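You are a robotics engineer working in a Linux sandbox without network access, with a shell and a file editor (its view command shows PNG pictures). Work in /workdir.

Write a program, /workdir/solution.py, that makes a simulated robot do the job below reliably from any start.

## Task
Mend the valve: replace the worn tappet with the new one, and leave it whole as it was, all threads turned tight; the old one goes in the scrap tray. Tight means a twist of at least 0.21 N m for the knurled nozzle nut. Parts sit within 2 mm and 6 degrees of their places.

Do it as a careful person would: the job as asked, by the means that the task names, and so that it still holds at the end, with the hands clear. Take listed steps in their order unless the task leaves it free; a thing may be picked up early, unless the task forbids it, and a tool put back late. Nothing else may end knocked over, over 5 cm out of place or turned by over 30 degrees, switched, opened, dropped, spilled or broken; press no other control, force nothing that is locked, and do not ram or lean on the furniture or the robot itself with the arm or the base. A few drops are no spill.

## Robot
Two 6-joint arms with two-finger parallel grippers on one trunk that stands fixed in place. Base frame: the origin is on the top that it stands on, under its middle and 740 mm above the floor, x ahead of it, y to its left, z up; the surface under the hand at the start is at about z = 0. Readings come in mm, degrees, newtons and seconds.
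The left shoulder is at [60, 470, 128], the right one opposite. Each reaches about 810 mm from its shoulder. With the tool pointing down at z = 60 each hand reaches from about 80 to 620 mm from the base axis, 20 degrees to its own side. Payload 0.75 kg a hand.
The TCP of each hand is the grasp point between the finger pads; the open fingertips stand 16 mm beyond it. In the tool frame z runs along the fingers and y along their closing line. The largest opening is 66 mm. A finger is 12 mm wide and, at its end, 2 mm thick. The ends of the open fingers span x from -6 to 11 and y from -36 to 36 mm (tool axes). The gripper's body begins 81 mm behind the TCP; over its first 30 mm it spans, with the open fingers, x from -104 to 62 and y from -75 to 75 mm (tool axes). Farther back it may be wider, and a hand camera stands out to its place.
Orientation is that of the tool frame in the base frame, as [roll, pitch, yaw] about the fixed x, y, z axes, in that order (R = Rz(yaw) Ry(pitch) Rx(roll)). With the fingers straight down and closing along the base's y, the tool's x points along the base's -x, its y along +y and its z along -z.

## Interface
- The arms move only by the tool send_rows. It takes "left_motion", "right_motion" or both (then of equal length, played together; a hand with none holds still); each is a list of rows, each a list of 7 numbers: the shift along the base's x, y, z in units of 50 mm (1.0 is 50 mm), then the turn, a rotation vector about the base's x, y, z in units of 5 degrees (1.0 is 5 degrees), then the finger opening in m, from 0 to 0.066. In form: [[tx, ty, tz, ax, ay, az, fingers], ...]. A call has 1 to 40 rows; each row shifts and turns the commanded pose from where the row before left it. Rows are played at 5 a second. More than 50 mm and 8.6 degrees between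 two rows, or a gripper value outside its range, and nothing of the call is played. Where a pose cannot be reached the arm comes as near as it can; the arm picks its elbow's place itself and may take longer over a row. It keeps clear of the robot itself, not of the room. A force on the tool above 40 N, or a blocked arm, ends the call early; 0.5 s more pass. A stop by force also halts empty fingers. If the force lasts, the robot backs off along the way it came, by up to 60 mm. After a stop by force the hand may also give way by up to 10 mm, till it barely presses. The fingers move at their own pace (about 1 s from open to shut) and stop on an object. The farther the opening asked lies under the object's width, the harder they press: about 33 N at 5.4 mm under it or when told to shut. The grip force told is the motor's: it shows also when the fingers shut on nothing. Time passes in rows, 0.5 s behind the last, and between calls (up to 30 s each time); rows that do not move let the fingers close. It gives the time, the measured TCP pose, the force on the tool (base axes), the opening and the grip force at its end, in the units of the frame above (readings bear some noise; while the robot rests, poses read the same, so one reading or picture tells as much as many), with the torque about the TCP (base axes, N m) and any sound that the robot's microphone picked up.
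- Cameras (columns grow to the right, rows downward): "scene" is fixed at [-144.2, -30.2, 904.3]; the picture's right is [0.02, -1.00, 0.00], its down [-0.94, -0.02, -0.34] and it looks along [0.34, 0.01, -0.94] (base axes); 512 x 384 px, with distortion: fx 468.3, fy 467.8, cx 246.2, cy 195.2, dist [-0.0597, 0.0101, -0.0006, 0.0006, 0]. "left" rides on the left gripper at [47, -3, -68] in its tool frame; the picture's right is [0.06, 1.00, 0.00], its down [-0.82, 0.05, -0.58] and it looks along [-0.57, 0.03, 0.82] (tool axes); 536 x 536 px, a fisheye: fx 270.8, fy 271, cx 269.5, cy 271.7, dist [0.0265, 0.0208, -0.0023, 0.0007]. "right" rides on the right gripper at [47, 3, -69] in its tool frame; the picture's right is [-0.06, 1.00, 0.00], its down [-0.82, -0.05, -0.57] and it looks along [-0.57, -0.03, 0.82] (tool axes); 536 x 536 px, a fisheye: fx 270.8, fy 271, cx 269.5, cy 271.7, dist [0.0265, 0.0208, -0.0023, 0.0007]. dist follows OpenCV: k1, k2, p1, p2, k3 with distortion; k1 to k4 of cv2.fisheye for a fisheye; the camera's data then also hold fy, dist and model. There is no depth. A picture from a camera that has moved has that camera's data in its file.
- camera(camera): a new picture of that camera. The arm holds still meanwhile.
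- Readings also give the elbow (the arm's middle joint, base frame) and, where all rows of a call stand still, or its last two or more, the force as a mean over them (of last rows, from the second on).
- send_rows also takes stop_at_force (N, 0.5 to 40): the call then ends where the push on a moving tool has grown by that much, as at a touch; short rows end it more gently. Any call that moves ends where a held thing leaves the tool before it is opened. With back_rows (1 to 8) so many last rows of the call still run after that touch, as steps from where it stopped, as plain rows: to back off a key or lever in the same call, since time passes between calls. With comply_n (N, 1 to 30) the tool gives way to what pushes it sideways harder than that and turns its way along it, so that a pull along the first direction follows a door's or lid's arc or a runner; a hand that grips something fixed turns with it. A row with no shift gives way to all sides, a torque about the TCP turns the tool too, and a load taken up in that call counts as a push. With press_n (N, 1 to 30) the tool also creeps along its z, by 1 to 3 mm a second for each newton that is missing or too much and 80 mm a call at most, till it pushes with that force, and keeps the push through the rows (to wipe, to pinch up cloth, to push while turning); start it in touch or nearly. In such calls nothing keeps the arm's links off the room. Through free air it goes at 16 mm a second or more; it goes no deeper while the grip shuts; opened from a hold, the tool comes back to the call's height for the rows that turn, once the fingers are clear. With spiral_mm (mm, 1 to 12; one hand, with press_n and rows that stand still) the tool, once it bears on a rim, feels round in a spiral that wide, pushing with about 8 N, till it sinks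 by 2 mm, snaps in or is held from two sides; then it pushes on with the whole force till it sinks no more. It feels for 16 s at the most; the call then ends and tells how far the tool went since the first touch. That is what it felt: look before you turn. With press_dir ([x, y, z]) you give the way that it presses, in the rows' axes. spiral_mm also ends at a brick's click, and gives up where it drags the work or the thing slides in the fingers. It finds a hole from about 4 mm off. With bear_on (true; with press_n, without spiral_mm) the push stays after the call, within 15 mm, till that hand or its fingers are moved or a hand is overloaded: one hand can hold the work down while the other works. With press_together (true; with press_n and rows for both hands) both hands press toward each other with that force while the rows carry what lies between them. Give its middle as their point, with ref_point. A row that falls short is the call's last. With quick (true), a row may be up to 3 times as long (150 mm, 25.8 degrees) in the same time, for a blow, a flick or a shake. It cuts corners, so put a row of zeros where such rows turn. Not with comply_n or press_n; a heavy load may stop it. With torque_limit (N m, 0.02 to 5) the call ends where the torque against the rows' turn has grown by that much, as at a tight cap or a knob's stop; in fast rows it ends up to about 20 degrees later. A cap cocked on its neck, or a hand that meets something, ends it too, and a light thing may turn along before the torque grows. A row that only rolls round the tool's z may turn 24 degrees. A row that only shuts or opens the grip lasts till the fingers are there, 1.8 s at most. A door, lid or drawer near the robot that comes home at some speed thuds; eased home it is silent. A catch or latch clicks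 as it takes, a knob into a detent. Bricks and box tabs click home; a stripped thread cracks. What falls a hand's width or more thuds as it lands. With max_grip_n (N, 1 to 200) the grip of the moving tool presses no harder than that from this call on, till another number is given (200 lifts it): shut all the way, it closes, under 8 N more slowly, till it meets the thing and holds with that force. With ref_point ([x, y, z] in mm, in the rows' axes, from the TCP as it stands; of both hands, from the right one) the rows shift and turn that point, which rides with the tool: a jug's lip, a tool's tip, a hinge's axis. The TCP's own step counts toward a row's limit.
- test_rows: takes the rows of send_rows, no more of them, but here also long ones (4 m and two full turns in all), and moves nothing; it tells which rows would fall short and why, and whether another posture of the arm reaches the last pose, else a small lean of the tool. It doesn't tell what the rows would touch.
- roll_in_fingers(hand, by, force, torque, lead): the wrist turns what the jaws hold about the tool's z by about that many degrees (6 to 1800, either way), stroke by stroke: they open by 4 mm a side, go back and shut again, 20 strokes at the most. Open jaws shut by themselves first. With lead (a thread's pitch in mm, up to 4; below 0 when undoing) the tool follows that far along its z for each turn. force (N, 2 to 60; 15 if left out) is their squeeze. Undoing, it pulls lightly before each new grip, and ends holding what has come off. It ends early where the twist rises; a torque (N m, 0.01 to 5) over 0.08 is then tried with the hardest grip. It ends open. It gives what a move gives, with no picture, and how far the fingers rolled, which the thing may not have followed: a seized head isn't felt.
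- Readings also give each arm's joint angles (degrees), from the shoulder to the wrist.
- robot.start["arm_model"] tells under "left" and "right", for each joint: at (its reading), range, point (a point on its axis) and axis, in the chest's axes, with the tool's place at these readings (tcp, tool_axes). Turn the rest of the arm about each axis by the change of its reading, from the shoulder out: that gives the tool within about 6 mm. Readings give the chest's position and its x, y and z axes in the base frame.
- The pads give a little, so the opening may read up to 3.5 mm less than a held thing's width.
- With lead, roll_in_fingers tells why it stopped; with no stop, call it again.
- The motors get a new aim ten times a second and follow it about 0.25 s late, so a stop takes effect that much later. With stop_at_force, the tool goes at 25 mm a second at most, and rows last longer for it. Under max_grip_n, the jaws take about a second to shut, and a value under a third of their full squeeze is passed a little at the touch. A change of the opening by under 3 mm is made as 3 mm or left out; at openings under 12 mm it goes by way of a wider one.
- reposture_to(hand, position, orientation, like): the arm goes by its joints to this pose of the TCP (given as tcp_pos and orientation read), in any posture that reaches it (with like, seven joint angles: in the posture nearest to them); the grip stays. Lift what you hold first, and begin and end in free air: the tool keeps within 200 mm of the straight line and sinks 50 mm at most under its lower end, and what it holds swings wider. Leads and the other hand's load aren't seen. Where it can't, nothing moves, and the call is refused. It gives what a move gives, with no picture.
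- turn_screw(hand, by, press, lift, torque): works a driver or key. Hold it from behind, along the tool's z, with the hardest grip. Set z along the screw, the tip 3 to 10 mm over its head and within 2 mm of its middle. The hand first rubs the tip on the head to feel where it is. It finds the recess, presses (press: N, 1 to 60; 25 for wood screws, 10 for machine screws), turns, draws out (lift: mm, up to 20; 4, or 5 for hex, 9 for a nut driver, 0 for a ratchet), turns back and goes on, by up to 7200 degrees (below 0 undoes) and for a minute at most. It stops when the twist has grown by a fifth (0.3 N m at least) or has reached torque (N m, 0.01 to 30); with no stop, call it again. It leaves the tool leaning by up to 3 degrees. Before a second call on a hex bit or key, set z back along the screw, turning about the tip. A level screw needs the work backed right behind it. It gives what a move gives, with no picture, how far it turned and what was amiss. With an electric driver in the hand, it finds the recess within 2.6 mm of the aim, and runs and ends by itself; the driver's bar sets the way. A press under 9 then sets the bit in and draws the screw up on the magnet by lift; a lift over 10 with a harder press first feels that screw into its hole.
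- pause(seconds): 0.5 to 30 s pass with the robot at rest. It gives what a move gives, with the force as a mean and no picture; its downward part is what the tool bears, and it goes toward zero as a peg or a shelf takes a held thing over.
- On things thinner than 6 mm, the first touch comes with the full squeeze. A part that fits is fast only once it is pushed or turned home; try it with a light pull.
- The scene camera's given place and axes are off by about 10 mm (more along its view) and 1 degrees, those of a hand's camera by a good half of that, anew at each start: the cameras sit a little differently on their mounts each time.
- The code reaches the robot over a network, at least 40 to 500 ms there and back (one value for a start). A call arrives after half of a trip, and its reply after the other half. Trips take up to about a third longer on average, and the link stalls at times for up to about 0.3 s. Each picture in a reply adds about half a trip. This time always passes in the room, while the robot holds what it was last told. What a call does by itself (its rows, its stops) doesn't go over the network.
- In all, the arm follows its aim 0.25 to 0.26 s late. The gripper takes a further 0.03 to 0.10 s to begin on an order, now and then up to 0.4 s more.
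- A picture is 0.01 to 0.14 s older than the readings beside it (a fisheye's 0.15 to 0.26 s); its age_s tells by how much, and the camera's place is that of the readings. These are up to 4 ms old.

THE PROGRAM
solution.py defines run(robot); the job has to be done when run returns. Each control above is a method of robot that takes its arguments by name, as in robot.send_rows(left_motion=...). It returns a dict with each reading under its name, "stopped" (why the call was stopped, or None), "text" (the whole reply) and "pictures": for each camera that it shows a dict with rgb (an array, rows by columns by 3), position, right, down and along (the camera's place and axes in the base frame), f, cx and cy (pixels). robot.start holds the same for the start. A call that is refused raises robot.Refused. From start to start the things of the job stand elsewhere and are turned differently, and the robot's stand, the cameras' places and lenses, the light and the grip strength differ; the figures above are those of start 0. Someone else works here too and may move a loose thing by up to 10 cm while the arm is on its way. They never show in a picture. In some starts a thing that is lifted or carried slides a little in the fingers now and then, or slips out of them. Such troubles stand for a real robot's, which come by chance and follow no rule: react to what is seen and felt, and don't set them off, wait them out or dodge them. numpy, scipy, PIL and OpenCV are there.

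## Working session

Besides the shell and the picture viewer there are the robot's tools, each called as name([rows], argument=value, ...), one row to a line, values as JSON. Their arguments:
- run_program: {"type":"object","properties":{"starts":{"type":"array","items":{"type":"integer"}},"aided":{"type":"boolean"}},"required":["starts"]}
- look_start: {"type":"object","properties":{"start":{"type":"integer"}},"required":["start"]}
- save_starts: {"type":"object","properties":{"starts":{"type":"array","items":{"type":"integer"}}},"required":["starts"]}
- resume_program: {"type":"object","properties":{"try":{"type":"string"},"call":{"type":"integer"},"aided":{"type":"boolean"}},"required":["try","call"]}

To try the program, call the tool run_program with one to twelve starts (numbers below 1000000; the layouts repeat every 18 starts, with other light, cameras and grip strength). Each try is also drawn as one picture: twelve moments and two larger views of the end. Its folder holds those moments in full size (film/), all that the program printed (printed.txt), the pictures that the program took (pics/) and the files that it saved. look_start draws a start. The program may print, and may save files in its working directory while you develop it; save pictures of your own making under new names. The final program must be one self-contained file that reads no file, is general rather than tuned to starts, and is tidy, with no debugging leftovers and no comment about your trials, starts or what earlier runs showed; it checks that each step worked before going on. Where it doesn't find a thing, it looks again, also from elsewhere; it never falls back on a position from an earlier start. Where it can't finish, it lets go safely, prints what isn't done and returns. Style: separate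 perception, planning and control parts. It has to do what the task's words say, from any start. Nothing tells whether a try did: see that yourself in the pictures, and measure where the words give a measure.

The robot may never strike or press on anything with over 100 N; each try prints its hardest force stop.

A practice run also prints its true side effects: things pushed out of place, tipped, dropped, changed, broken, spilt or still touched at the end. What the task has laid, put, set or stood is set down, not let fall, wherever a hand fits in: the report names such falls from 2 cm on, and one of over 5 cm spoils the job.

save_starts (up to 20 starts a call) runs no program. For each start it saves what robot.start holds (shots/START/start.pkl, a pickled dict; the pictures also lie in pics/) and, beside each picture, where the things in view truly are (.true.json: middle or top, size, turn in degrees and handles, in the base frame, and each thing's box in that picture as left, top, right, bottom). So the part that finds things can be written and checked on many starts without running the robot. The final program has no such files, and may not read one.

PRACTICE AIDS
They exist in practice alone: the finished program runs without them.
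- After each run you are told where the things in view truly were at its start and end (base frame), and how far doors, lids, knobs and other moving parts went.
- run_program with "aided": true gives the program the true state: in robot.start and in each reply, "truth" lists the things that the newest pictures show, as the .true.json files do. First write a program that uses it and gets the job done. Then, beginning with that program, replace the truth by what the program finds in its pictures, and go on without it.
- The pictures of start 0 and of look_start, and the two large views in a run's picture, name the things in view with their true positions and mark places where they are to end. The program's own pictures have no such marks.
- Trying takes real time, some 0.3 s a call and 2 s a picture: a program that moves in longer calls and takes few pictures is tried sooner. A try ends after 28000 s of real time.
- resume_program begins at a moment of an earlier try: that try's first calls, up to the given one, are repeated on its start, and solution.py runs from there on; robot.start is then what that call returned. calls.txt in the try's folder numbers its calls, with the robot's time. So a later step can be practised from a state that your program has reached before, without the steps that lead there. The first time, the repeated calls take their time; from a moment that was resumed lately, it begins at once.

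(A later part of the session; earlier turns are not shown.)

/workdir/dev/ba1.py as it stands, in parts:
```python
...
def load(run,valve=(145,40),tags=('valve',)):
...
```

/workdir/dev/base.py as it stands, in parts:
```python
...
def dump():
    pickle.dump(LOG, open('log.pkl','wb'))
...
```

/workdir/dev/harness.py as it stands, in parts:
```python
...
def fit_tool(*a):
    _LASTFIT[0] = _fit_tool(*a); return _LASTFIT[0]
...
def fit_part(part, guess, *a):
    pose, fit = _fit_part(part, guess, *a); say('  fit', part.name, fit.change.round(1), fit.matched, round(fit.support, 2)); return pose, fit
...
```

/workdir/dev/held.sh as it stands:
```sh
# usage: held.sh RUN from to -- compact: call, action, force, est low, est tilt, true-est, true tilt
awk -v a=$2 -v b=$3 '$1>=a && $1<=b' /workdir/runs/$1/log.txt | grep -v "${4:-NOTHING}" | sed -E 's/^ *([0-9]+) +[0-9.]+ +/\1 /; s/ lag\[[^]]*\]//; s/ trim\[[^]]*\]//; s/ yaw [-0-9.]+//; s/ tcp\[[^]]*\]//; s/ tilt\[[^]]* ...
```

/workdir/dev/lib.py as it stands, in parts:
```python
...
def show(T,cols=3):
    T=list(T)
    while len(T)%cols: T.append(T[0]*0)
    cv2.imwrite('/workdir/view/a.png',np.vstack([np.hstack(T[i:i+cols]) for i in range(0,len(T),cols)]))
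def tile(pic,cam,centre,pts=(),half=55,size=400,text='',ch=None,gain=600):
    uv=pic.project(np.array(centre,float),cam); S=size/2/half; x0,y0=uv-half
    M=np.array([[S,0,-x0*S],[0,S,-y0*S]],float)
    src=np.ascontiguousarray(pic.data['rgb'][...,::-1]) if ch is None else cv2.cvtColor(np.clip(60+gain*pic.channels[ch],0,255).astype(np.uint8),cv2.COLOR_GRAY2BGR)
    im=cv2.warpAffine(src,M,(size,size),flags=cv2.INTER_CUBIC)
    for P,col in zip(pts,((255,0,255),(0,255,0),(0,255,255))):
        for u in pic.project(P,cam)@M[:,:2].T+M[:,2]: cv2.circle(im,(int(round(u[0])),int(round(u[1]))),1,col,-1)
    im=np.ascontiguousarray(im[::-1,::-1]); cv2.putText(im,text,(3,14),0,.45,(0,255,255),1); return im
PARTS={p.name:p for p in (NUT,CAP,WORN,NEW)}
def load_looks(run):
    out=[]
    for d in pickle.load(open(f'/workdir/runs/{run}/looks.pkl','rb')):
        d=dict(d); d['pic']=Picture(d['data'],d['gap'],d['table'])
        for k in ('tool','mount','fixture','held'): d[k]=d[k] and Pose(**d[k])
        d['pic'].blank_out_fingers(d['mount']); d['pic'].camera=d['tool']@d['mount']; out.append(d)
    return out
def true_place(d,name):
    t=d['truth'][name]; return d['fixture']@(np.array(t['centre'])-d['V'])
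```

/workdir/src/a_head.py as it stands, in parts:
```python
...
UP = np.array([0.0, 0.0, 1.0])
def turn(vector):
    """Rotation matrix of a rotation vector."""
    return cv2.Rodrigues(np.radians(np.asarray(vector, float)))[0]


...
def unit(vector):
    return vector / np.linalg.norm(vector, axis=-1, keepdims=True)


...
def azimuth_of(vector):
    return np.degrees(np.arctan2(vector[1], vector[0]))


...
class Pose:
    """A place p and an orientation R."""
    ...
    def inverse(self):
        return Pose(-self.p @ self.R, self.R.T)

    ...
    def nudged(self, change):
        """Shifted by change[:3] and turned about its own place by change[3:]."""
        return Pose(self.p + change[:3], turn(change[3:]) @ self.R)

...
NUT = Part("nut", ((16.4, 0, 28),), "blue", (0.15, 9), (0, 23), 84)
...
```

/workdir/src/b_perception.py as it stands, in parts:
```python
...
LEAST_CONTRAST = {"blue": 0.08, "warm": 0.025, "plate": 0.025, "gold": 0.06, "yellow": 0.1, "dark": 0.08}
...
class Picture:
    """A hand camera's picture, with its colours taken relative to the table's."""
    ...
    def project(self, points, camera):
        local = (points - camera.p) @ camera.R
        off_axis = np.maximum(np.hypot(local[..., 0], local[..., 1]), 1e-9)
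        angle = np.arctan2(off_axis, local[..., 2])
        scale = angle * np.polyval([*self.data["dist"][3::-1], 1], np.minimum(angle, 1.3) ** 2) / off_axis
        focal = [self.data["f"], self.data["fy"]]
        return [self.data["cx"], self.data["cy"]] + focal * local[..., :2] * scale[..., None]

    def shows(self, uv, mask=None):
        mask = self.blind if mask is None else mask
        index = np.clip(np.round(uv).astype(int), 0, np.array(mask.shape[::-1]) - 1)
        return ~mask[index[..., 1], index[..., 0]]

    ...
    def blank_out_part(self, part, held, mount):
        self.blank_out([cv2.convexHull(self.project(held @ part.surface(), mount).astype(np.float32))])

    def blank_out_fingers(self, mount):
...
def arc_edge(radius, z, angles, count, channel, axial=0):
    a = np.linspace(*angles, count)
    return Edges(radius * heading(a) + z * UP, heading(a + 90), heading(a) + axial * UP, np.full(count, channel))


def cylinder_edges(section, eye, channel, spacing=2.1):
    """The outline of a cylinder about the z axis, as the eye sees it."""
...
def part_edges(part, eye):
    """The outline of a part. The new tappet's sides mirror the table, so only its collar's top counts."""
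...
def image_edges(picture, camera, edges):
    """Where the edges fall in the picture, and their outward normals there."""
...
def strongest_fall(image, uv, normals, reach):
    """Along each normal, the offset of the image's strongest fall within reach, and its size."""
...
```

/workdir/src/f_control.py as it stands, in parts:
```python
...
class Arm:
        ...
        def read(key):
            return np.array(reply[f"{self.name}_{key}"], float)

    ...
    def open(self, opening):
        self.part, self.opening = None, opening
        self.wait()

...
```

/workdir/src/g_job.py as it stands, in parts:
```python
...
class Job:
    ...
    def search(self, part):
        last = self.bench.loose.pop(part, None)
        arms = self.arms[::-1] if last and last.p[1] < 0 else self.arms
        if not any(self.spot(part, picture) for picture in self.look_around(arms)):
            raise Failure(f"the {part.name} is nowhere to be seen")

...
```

```bash
cd /workdir && sh dev/held.sh 030_start20 273 300 ; echo; grep "put_on\|pick" runs/030_start32/log.txt;  sh dev/held.sh 030_start32 222 262 "move\|reach\|EXTRA"
```

```text
278 settle 6  l F[1.9 -7.2 1.9] 31.2 az81 [144.5 40.7 112.1] tilt 1.9 d[-0.6 -1.2 -0.1] tt 2
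279 step l F[-0.1 3.0 1.0] 31.2 az80 [144.4 40.5 109.7] tilt 2.1 d[-0.4 -1.0 -0.6] tt 2
280 step l F[-1.0 0.9 4.4] 31.2 az81 [145.3 39.5 107.9] tilt 2.0 d[-0.3 -1.0 -0.9] tt 3
281 step l F[-0.8 4.8 3.8] 31.2 az81 [145.3 39.4 107.9] tilt 1.9 d[-0.3 -0.9 -0.9] tt 3
282 step l F[-1.0 2.1 7.3] 31.2 az81 [144.9 38.8 107.] tilt 1.9 d[0.1 -1.3 -0.] tt 6
282 slide 19.2 4  l F[-1.0 2.1 7.3] 31.2 az81 [144.9 38.8 107.] tilt 1.9 d[0.1 -1.3 -0.] tt 6
283 step l F[0.9 -1.9 -3.2] 31.2 az80 [145.0 41.4 110.2] tilt 2.3 d[-0.0 -1.8 -0.2] tt 7
284 step l F[0.2 -4.4 -2.0] 31.2 az80 [145.1 39.8 111.4] tilt 1.6 d[-0.1 -1.4 -0.4] tt 7
284 slide 0.6 2  l F[0.2 -4.4 -2.0] 31.2 az80 [145.1 39.8 111.4] tilt 1.6 d[-0.1 -1.4 -0.4] tt 7
285 fit nut [-0.7 0.1 0.6 0.1 -0.5 0.] 47 0.94
285 look #33  86 1.0 l F[0.2 -4.4 -2.0] 31.2 az80 [145.0 39.8 111.1] tilt 2.1 d[0.1 -1.3 -0.] tt 7
291 settle 6  l F[0.1 -0.3 -1.4] 31.2 az80 [145.2 39.3 112.7] tilt 1.7 d[-0.2 -2.9 0.3] tt 6
292 step l F[-0.6 4.4 0.5] 31.2 az80 [145.1 39.3 108.4] tilt 2.1 d[-0.1 -2.8 0.6] tt 7
293 step l F[-0.7 6.9 3.1] 31.2 az80 [144.8 39.5 106.3] tilt 2.7 d[0.3 -2.9 -0.3] tt 7
294 step l F[-0.6 3.7 6.1] 31.2 az80 [144.7 39.4 106.2] tilt 2.7 d[0.3 -2.8 -0.2] tt 8
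295 step l F[-0.7 2.5 7.1] 31.2 az80 [144.6 39.3 105.5] tilt 2.7 d[0.4 -2.7 0.5] tt 11
295 slide 17.7 4  l F[-0.7 2.5 7.1] 31.2 az80 [144.6 39.3 105.5] tilt 2.7 d[0.4 -2.7 0.5] tt 11
296 step l F[0.9 -8.0 -0.8] 30.9 az80 [145.2 39.9 112.8] tilt 1.9 d[-0.2 -3.4 0.2] tt 10
296 slide -0.8 1  l F[0.9 -8.0 -0.8] 30.9 az80 [145.2 39.9 112.8] tilt 1.9 d[-0.2 -3.4 0.2] tt 10
297 fit nut [-0.7 0.0 0.7 0.1 -0.5 0.] 45 0.9
297 look #34  86 0.99 l F[0.9 -8.0 -0.8] 30.9 az80 [145.3 39.7 111.5] tilt 2.5 d[-0.1 -3.1 1.5] tt 10

157  253.5    pick left new tappet
168  270.1  put_on left -60 94.0 94.0 66 7
229  328.7    pick right cap
243  353.0  put_on right 0 114 104.0 94 5
222 step l F[-0.2 10.3 6.4] 13.4 az-59 [144.2 41.5 71.7] tilt 3.2 d[0.5 -0.3 -0.7] tt 3
223 step l F[-1.4 7.3 11.6] 13.4 az-59 [144.2 41.6 71.5] tilt 3.2 d[0.5 -0.3 -1.5] tt 2
224 step l F[-1.3 6.7 8.8] 13.4 az-59 [144.2 42.3 67.3] tilt 3.7 d[0.4 -0.8 -1.3] tt 2
225 step l F[-1.3 8.8 11.6] 13.4 az-59 [144.3 42.3 67.3] tilt 3.7 d[0.3 -0.8 -1.3] tt 2
226 step l F[-0.5 5.2 15.7] 13.4 az-59 [144.3 42.3 67.3] tilt 3.7 d[0.3 -0.8 -1.3] tt 2
226 slide 3.8 11  l F[-0.5 5.2 15.7] 13.4 az-59 [144.3 42.3 67.3] tilt 3.7 d[0.3 -0.8 -1.3] tt 2
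226 let_go left
229 look #23  105 0.99 l F[-0.1 -0.1 -4.4] 29.5 az-60
229 fetch cap
229 pick right cap
229 rest left
234 look #24  73 0.99 r F[0.0 0.3 3.2] 35.5 az-60
234 fit cap [-2.2 2.4 -0.3 -0.0 -0.0 0.] 67 0.79
234 spot cap True [117.4 -71.6 0.] (array([118. -72. 15.]) 0)
235 settle 0  r F[1.3 0.0 1.4] 35.5 az-61
236 look #25  33 0.97 r F[1.3 0.0 1.4] 35.5 az-61
236 fit cap [0.7 -1.2 0.4 -0.0 -0.0 -0.] 72 0.85
236 spot cap True [118.1 -72.8 0.] (array([118. -72. 15.]) 0)
240 settle 3  r F[0.1 4.8 -2.5] 35.5 az-60
241 grasp True r F[0.4 3.4 0.6] 20.0 az-60 [117.4 -73.3 0.] tilt 0.2 d[-1.4 1.2 -0.] tt 0 [1.6 0.0 21.3]
243 fit cap [-0.4 -0.0 -1.0 0.0 0.6 -0.] 35 0.73
243 look #26  34 1.0 r F[0.0 1.2 -5.0] 20.0 az-60 [115.8 -73.4 24.8] tilt 0.7 d[-0.0 1.4 -0.8] tt 1
243 put_on right 0 114 104.0 94 5
245 fit cap [0.3 -0.0 -0.6 0.0 -0.1 -0.] 27 0.56
245 look #27  93 0.84 r F[2.0 12.1 0.8] 20.0 az-0 [145.0 38.6 127.6] tilt 0.3 d[-0.0 0.3 -1.6] tt 0
250 settle 5  r F[-0.8 -6.1 -0.6] 20.0 az-1 [144.9 39.9 117.4] tilt 0.8 d[0.0 -0.1 -2.4] tt 0
251 step r F[-0.7 -5.3 -0.1] 20.0 az-2 [145.1 39.1 111.8] tilt 1.5 d[-0.2 -0.5 -1.8] tt 1
252 step r F[-0.7 -4.8 0.1] 20.0 az-1 [145.5 39.7 106.6] tilt 1.9 d[0.5 -0.2 -2.6] tt 2
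252 slide -1.4 2  r F[-0.7 -4.8 0.1] 20.0 az-1 [145.5 39.7 106.6] tilt 1.9 d[0.5 -0.2 -2.6] tt 2
253 fit cap [0.1 -0.1 -0.3 0.1 -0.2 -0.] 36 0.73
253 look #28  81 0.81 r F[-0.7 -4.8 0.1] 20.0 az-0 [145.4 39.5 106.7] tilt 1.8 d[0.7 -0.0 -2.7] tt 2
259 settle 6  r F[1.3 12.2 1.4] 20.0 az-1 [145.0 40.6 108.6] tilt 1.2 d[0.0 0.1 -2.5] tt 1
260 step r F[-0.7 -5.0 4.1] 20.0 az1 [144.9 40.6 105.] tilt 1.5 d[0.1 0.0 -2.] tt 1
261 step r F[-0.4 -0.3 2.6] 20.0 az1 [145.2 40.3 101.2] tilt 1.9 d[0.8 0.2 -2.1] tt 2
262 step r F[0.0 -1.4 4.2] 20.0 az-0 [144.9 39.9 96.9] tilt 2.2 d[0.0 0.5 -2.9] tt 2
```

```bash
cd /workdir && cat > dev/t23.py <<'E'
exec(open('/workdir/dev/lib.py').read())
T=[]
for run,idx in (('030_start20',(32,34,36)),('030_start23',None),('030_start25',None),('030_start31',None)):
    L=load_looks(run)
    if idx is None: idx=[i for i,d in enumerate(L) if d['part']=='nut'][-1:]
    for i in idx:
        d=L[i]; pic=d['pic']; P=d['held']; E=part_edges(NUT,(P.inverse()@d['mount']).p)
        T.append(tile(pic,d['mount'],P@(14*UP),[P@E.points],half=85,text=f"{run[4:]} {i} tilt {d['truth']['nut']['tilt']}"))
show(T)
E
python3 dev/t23.py
```

```text
(no output)
```

View /workdir/view/a.png

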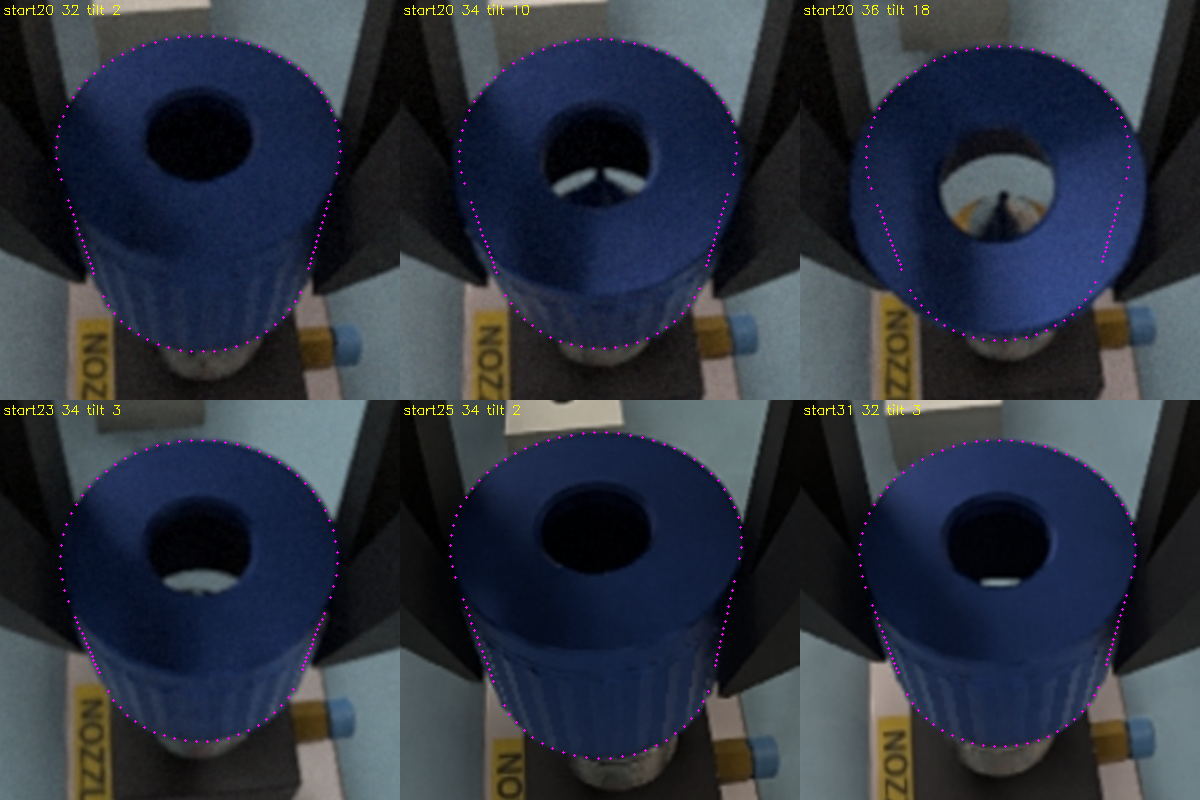

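```bash
cd /workdir && cat > dev/t24.py <<'E'
exec(open('/workdir/dev/lib.py').read())
import os
D=[]
for run in sorted(os.listdir('runs')):
    if run[:3] not in sys.argv[1:] : continue
    for i,d in enumerate(pickle.load(open(f'runs/{run}/looks.pkl','rb'))):
        if d['part'] and d['V'] is not None and np.linalg.norm((d['tool']['p']-d['fixture']['p'])[:2])<15: d['run']=run; d['i']=i; D.append(d)
pickle.dump(D,open('dev/held.pkl','wb')); print(len(D),{n:sum(d['part']==n for d in D) for n in PARTS})
E
python3 dev/t24.py 029 030
cat >> dev/lib.py <<'E'
def prep(d):
    d=dict(d); d['pic']=Picture(d['data'],d['gap'],d['table'])
    for k in ('tool','mount','fixture','held'): d[k]=d[k] and Pose(**d[k])
    d['pic'].blank_out_fingers(d['mount']); d['pic'].camera=d['tool']@d['mount']; return d
def true_held(d):
    "true pose in the tool frame if it has not pivoted"
    part=PARTS[d['part']]; c=d['tool'].inverse()@true_place(d,d['part']); R=np.diag([-1,1,-1.])
    return Pose(c-R@(part.length/2*UP),R)
E
cat > dev/t25.py <<'E'
exec(open('/workdir/dev/lib.py').read())
D=pickle.load(open('dev/held.pkl','rb')); name=sys.argv[1]; part=PARTS[name]
seen={}; S=[]
for d in D:
    if d['part']!=name: continue
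    k=seen[d['run']]=seen.get(d['run'],0)+1
    if k>3: continue
    d=prep(d)
    if abs(d['truth'][name]['tilt']-(180-d['tool'].tilt))>1.2: continue
    S.append(d)
print(len(S),'true held',np.mean([true_held(d).p for d in S],0),np.std([true_held(d).p for d in S],0),'est-true',np.mean([d['held'].p-true_held(d).p for d in S],0),np.std([d['held'].p-true_held(d).p for d in S],0))
def arc(r,z,a,b,ch,out=1,ax=0):
    def f(eye):
        E=arc_edge(r,z,azimuth_of(eye)+np.array([a,b]),8,ch,ax); E.outward[:,:2]*=out; return E
    return f
def both(*a,**k):
    f=arc(*a,**k); g=arc(a[0],a[1],-a[2],-a[3],*a[4:],**k); return lambda e:f(e)+g(e)
G={'nut':dict(far=arc(16.4,28,150,210,'blue'),farside=both(16.4,28,90,130,'blue'),bottom=arc(16.4,0,-35,35,'blue'),botside=both(16.4,0,45,65,'blue'),side=lambda e:cylinder_edges((16.4,0,28),e,'blue')[-18:],
    hnear=arc(5.8,28,-40,40,'blue',-1),hside=both(5.8,28,65,100,'blue',-1),hfar=arc(5.8,26.5,140,220,'blue',-1)),
 'cap':dict(farside=both(10.4,14,85,125,'gold'),bottom=arc(10.4,0,-35,35,'gold'),botside=both(10.4,0,45,65,'gold'),rim=arc(10.4,13,-35,35,'gold'),rimside=both(10.4,13,45,65,'gold'),border=arc(5.25,20.8,-40,40,'gold',-1),tip=arc(.8,30,150,210,'dark')),
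 'new tappet':dict(far=both(7.4,38,125,150,'warm'),side=both(7.4,38,70,110,'warm'),near=arc(7.4,38,-40,40,'warm')),
 'worn tappet':dict(far=both(7.4,38,125,150,'warm'),side=both(7.4,38,85,110,'warm'),low=arc(7.4,28,-40,40,'warm'))}[name]
for g,f in G.items():
    R=[]
    for d in S:
        P=true_held(d); P.p[1]=0; c=P.inverse()@d['mount']; E=f(c.p); uv,n=image_edges(d['pic'],c,E); ok=d['pic'].shows(uv)
        o,fall=strongest_fall(d['pic'].channels[E.channels[0]],uv,n,6); ok&=fall>LEAST_CONTRAST[E.channels[0]]
        dz=((d['pic'].project(E.points+UP,c)-uv)*n).sum(1); dr=((d['pic'].project(E.points+unit(E.points*[1,1,0]),c)-uv)*n).sum(1)
        R.append((np.median(o[ok]) if ok.sum()>2 else np.nan,ok.mean(),np.median(fall),dz.mean(),dr.mean()))
    R=np.array(R); print(f'{g:8s} off {np.nanmean(R[:,0]):.2f} sd {np.nanstd(R[:,0]):.2f} found {R[:,1].mean():.2f} fall {R[:,2].mean():.2f} px/dz {R[:,3].mean():.2f} px/dr {R[:,4].mean():.2f}')
E
for p in nut cap "new tappet" "worn tappet"; do python3 dev/t25.py "$p" 2>&1 | grep -v Warn; done
```

```text
156 {'nut': 46, 'cap': 59, 'worn tappet': 13, 'new tappet': 38}
32 true held [ 0.11  0.16 23.5 ] [0.91 0.29 0.93] est-true [-0.37 -0.02 -0.53] [0.32 0.28 0.45]
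far      off 2.16 sd 1.11 found 1.00 fall 0.24 px/dz 2.14 px/dr 2.21
farside  off 1.44 sd 0.85 found 0.47 fall 0.15 px/dz 1.46 px/dr 2.90
bottom   off -1.39 sd 0.80 found 0.99 fall 0.23 px/dz -0.79 px/dr 2.73
botside  off -0.29 sd 0.54 found 0.98 fall 0.26 px/dz -0.30 px/dr 2.74
side     off 1.16 sd 0.51 found 0.07 fall 0.08 px/dz -0.00 px/dr 3.09
hnear    off 0.04 sd 1.37 found 0.92 fall 0.13 px/dz 1.80 px/dr -3.15
hside    off -0.90 sd 0.54 found 0.59 fall 0.09 px/dz 0.01 px/dr -3.44
hfar     off -5.67 sd 0.46 found 0.07 fall 0.03 px/dz -1.96 px/dr -2.62
36 true held [ 1.57 -0.02 20.51] [0.96 0.37 1.08] est-true [ 0.12 -0.05 -1.23] [0.41 0.36 0.66]
farside  off 0.59 sd 0.90 found 0.15 fall 0.12 px/dz 0.82 px/dr 2.87
bottom   off -1.29 sd 0.86 found 0.71 fall 0.08 px/dz -0.94 px/dr 2.67
botside  off -0.42 sd 1.41 found 0.61 fall 0.09 px/dz -0.47 px/dr 2.73
rim      off 0.24 sd 1.88 found 0.91 fall 0.16 px/dz -1.23 px/dr 2.98
rimside  off -0.04 sd 1.05 found 0.23 fall 0.15 px/dz -0.62 px/dr 3.07
border   off 3.30 sd 1.23 found 0.87 fall 0.13 px/dz 1.56 px/dr -3.02
tip      off 2.56 sd 1.56 found 0.99 fall 0.47 px/dz 2.13 px/dr 2.88
  R=np.array(R); print(f'{g:8s} off {np.nanmean(R[:,0]):.2f} sd {np.nanstd(R[:,0]):.2f} found {R[:,1].mean():.2f} fall {R[:,2].mean():.2f} px/dz {R[:,3].mean():.2f} px/dr {R[:,4].mean():.2f}')
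  var = nanvar(a, axis=axis, dtype=dtype, out=out, ddof=ddof,
28 true held [ 1.17 -0.16 46.15] [0.85 0.35 0.86] est-true [ 0.24  0.1  -0.33] [0.67 0.33 1.17]
far      off -0.44 sd 1.15 found 0.78 fall 0.05 px/dz 1.44 px/dr 2.60
side     off nan sd nan found 0.00 fall 0.02 px/dz 0.29 px/dr 3.03
near     off -0.36 sd 1.48 found 0.96 fall 0.06 px/dz -1.34 px/dr 2.93
  R=np.array(R); print(f'{g:8s} off {np.nanmean(R[:,0]):.2f} sd {np.nanstd(R[:,0]):.2f} found {R[:,1].mean():.2f} fall {R[:,2].mean():.2f} px/dz {R[:,3].mean():.2f} px/dr {R[:,4].mean():.2f}')
  var = nanvar(a, axis=axis, dtype=dtype, out=out, ddof=ddof,
13 true held [ 2.56 -0.13 48.14] [0.74 0.43 1.4 ] est-true [-0.89  0.09  0.91] [0.41 0.49 0.36]
far      off -0.73 sd 0.45 found 0.70 fall 0.17 px/dz 1.30 px/dr 2.58
side     off nan sd nan found 0.00 fall 0.12 px/dz 0.48 px/dr 2.92
low      off -1.26 sd 0.77 found 0.80 fall 0.07 px/dz -0.96 px/dr 2.65
```

```bash
cd /workdir && cat > dev/t26.py <<'E'
exec(open('/workdir/dev/lib.py').read())
import os
D=[]
for run in sorted(os.listdir('runs')):
    if run[:3] not in sys.argv[1:] : continue
    for i,d in enumerate(pickle.load(open(f'runs/{run}/looks.pkl','rb'))):
        if not d['part'] and d['V'] is not None and np.linalg.norm((d['tool']['p']-d['fixture']['p'])[:2])<15 and d['tool']['p'][2]<180:
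            on=[n for n in ('nut','cap','worn tappet','new tappet') if n in d['truth'] and np.linalg.norm(np.subtract(d['truth'][n]['centre'],d['V'])[:2])<3]
            d['run']=run; d['i']=i; d['top']=on[0] if on else None; D.append(d)
pickle.dump(D,open('dev/onvalve.pkl','wb')); print(len(D),{n:sum(d['top']==n for d in D) for n in [*PARTS,None]})
E
python3 dev/t26.py 029 030
cat > dev/t27.py <<'E'
exec(open('/workdir/dev/lib.py').read())
D=pickle.load(open('dev/onvalve.pkl','rb')); R={}
for d in D:
    if d['top'] not in ('nut','cap','worn tappet'): continue
    part=PARTS[d['top']]
    if abs(d['truth'][part.name]['centre'][2]-part.seat-part.length/2)>.6: continue
    d=prep(d); pic=d['pic']
    if part is NUT: pic.blank_out_part(NUT,Pose(d['fixture'].p+84*UP),pic.camera)
    f=fit_tool(pic,d['tool'],d['mount'],d['fixture'],False,6); tool=d['tool'].nudged(f.change)
    pic=prep(D[0]|{k:(vars(v) if isinstance(v,Pose) else v) for k,v in d.items()})['pic']; cam=tool@d['mount']; az=azimuth_of(-tool.R[:,0])
    P=Pose(d['fixture'].p+part.seat*UP)
    _,g=fit_part(part,P,[pic],[cam],(4,4,.01,.01,.01,.01)); _,h=fit_part(part,P,[pic],[cam],(4,4,4,.01,.01,.01))
    R.setdefault((part.name,int(round(az/30)*30),int(tool.p[2]>160)),[]).append([*(turn(-az*UP)@g.change[:3])[:2],*(turn(-az*UP)@h.change[:3]),g.support,f.matched])
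for k in sorted(R): print(k,len(R[k]),np.mean(R[k],0),np.std(R[k],0)[:5])
E
python3 dev/t27.py
```

```text
116 {'nut': 54, 'cap': 31, 'worn tappet': 19, 'new tappet': 12, None: 0}
('cap', 0, 0) 23 [ -0.06   0.21  -1.51   0.32   3.26   0.52 103.22] [0.38 0.6  0.37 0.62 0.49]
('cap', 0, 1) 8 [ -0.     0.1   -1.22   0.21   3.84   0.64 110.  ] [0.49 0.39 0.33 0.43 0.84]
('nut', -90, 0) 16 [ 0.4  -0.01  0.1  -0.03  0.59  0.8  86.5 ] [0.17 0.07 0.15 0.05 0.29]
('nut', 0, 0) 5 [ 0.22  0.22 -0.36  0.13  1.22  0.79 91.8 ] [0.37 0.37 0.33 0.31 0.2 ]
('nut', 30, 0) 13 [ 0.2   0.12 -0.24  0.06  0.86  0.73 96.77] [0.51 0.2  0.34 0.18 0.33]
('nut', 90, 0) 16 [ 0.27  0.04 -0.01  0.03  0.63  0.82 94.75] [0.2  0.03 0.11 0.03 0.29]
('worn tappet', 0, 0) 13 [  0.15  -0.19   0.08  -0.2    0.22   0.63 101.85] [0.29 0.21 0.55 0.22 1.14]
('worn tappet', 0, 1) 6 [  0.26  -0.23   0.31  -0.24  -0.14   0.75 110.5 ] [0.76 0.17 0.84 0.18 1.42]
```

```bash
cd /workdir && cat > dev/t28.py <<'E'
import re,glob,sys,numpy as np
for f in sorted(sum((glob.glob(f'/workdir/runs/{a}*/log.txt') for a in sys.argv[1:]),[])):
    last=None
    for l in open(f):
        m=re.search(r'gap ([\d.]+).*\| ([a-z ]+) low\[([^]]*)\] tilt ([\d.]+) true-est\[([^]]*)\] truetilt (\d+)',l)
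        if 'grasp' in l: last=None
        if not m: continue
        cur=(m[2],np.array(m[5].split(),float),int(m[6])-float(m[4]),float(m[1]),np.array(m[3].split(),float))
        if last and 'look' not in l and 'roll' not in l and (np.abs(cur[1]-last[1]).max()>3.5 or abs(cur[2]-last[2])>3 or abs(cur[3]-last[3])>.9): print(f[14:26],l.split()[0],l.split()[2],cur[0],'d',last[1],cur[1],'dtilt %.0f %.0f'%(last[2],cur[2]),'gap',last[3],cur[3],'at',cur[4].round())
        last=cur
E
python3 dev/t28.py 029 030 | sed 's/  */ /g' | awk '{k=$1; if(c[k]++<5) print}'
```

```text
029_start0/l 148 step worn tappet d [-0.6 0.5 -0.4] [-0.1 0.7 0.9] dtilt 2 7 gap 13.6 13.6 at [ 149. -202. 3.]
029_start0/l 176 step new tappet d [-0.3 0.1 0.8] [-0.1 1. 1.6] dtilt -2 2 gap 13.6 13.6 at [145. 40. 68.]
029_start0/l 247 step nut d [ 0.4 -1.1 -0.3] [0.9 0.5 0.3] dtilt 1 -2 gap 32.0 30.9 at [144. 40. 90.]
029_start17/ 151 step worn tappet d [-3.4 -1.1 0.7] [-3.3 -0.8 0.8] dtilt 0 3 gap 13.3 13.3 at [ 150. -203. 4.]
029_start17/ 277 step nut d [-0.3 -2.7 -0.6] [0.1 0.7 0.5] dtilt 4 -3 gap 31.7 30.9 at [145. 40. 90.]
029_start3/l 151 move worn tappet d [-1. -0. 3.1] [-3.5 -4.7 -0.9] dtilt -3 -2 gap 13.7 13.7 at [ 147. -202. 16.]
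029_start3/l 154 step worn tappet d [-3.8 -4.1 -0.4] [-3.2 -3.8 0.5] dtilt 0 5 gap 13.7 13.7 at [ 150. -202. 5.]
029_start3/l 190 step new tappet d [-0.1 1.4 1.3] [-0.4 1.2 0.6] dtilt -2 2 gap 13.7 13.7 at [145. 39. 67.]
029_start3/l 259 step nut d [-0.1 0.3 -0.1] [ 0. 0.1 -0.8] dtilt 1 -2 gap 31.2 31.2 at [145. 40. 91.]
030_start19/ 154 step worn tappet d [-3.4 -0.6 -0.3] [-2.9 0.2 1.4] dtilt 5 11 gap 13.4 13.2 at [ 100. -202. 2.]
030_start19/ 323 step nut d [-0.6 -0.9 -0.3] [-0.7 0.3 0.1] dtilt 1 -3 gap 31.0 31.0 at [96. 40. 90.]
030_start20/ 82 step nut d [-0.2 -0.3 -0.6] [ 0. 0. -1.6] dtilt 0 0 gap 31.7 32.8 at [146. 41. 112.]
030_start20/ 83 step nut d [ 0. 0. -1.6] [ -0.1 -0.6 -14.7] dtilt 0 6 gap 32.8 32.0 at [145. 40. 118.]
030_start20/ 91 move nut d [ -0.9 2.7 -13.8] [ -0.2 1.5 -13.6] dtilt 7 -0 gap 32.0 32.0 at [51. 88. 14.]
030_start20/ 97 settle nut d [ -0.2 1.5 -13.6] [-0.9 1.4 -9.4] dtilt -0 -0 gap 32.0 31.2 at [52. 87. 9.]
030_start20/ 295 step nut d [ 0.3 -2.8 -0.2] [ 0.4 -2.7 0.5] dtilt 5 8 gap 31.2 31.2 at [145. 39. 106.]
030_start23/ 111 move cap d [ 0.1 0.7 -1. ] [-3.9 3.9 -0.8] dtilt -0 1 gap 20.0 20.0 at [124. -75. 44.]
030_start23/ 140 move worn tappet d [-3.1 1.9 4.4] [-9.2 4.1 2.5] dtilt -1 -2 gap 13.6 13.6 at [ 149. -202. 18.]
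030_start25/ 165 move new tappet d [3.8 2.2 0.8] [-0. -0.3 0.8] dtilt 0 -0 gap 13.2 13.2 at [145. 40. 107.]
030_start26/ 157 move worn tappet d [-1.8 2. 2.8] [-1.7 -1.6 2.1] dtilt -3 -1 gap 13.4 13.4 at [ 125. -218. 117.]
030_start26/ 158 move worn tappet d [-1.7 -1.6 2.1] [-2.6 -7. -0.4] dtilt -1 -4 gap 13.4 13.4 at [ 149. -203. 16.]
030_start26/ 162 step worn tappet d [-1.8 -6.9 -0.4] [-1.5 -7. 0.1] dtilt -3 2 gap 13.4 13.4 at [ 150. -202. 5.]
030_start27/ 98 step cap d [ 0.3 -0.1 -0.4] [ 0.2 0.9 -2. ] dtilt -0 0 gap 20.2 21.1 at [145. 39. 103.]
030_start27/ 99 step cap d [ 0.2 0.9 -2. ] [ 0.1 0.4 -2. ] dtilt 0 -0 gap 21.1 20.2 at [145. 40. 110.]
030_start28/ 85 step nut d [-1.8 -0.8 -0.4] [-1.7 -1.1 -0.1] dtilt -2 2 gap 31.0 31.0 at [144. 42. 111.]
030_start28/ 92 move nut d [-0.7 -0.4 0.6] [-0.7 -0.3 0.5] dtilt -2 2 gap 31.0 31.0 at [54. 90. 44.]
030_start28/ 157 step worn tappet d [-1.9 0.6 0.5] [-1.8 0. 0.8] dtilt -1 2 gap 13.4 13.4 at [ 150. -203. 4.]
030_start31/ 154 step worn tappet d [ 0.5 -4.8 0. ] [ 1. -3.7 0.2] dtilt -1 3 gap 13.5 13.5 at [ 150. -202. 5.]
030_start31/ 171 move new tappet d [-7.5 -4.1 0.5] [-0.2 1.3 -0.5] dtilt -0 0 gap 13.5 13.5 at [145. 40. 106.]
030_start31/ 253 move nut d [-2.6 -2.3 0.9] [ 1. 0.2 -0.9] dtilt -0 -0 gap 31.7 31.7 at [145. 40. 138.]
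030_start32/ 149 move worn tappet d [-3.1 1.2 4.5] [-9.2 2.5 2.3] dtilt -2 -2 gap 13.4 13.4 at [ 150. -201. 18.]
```

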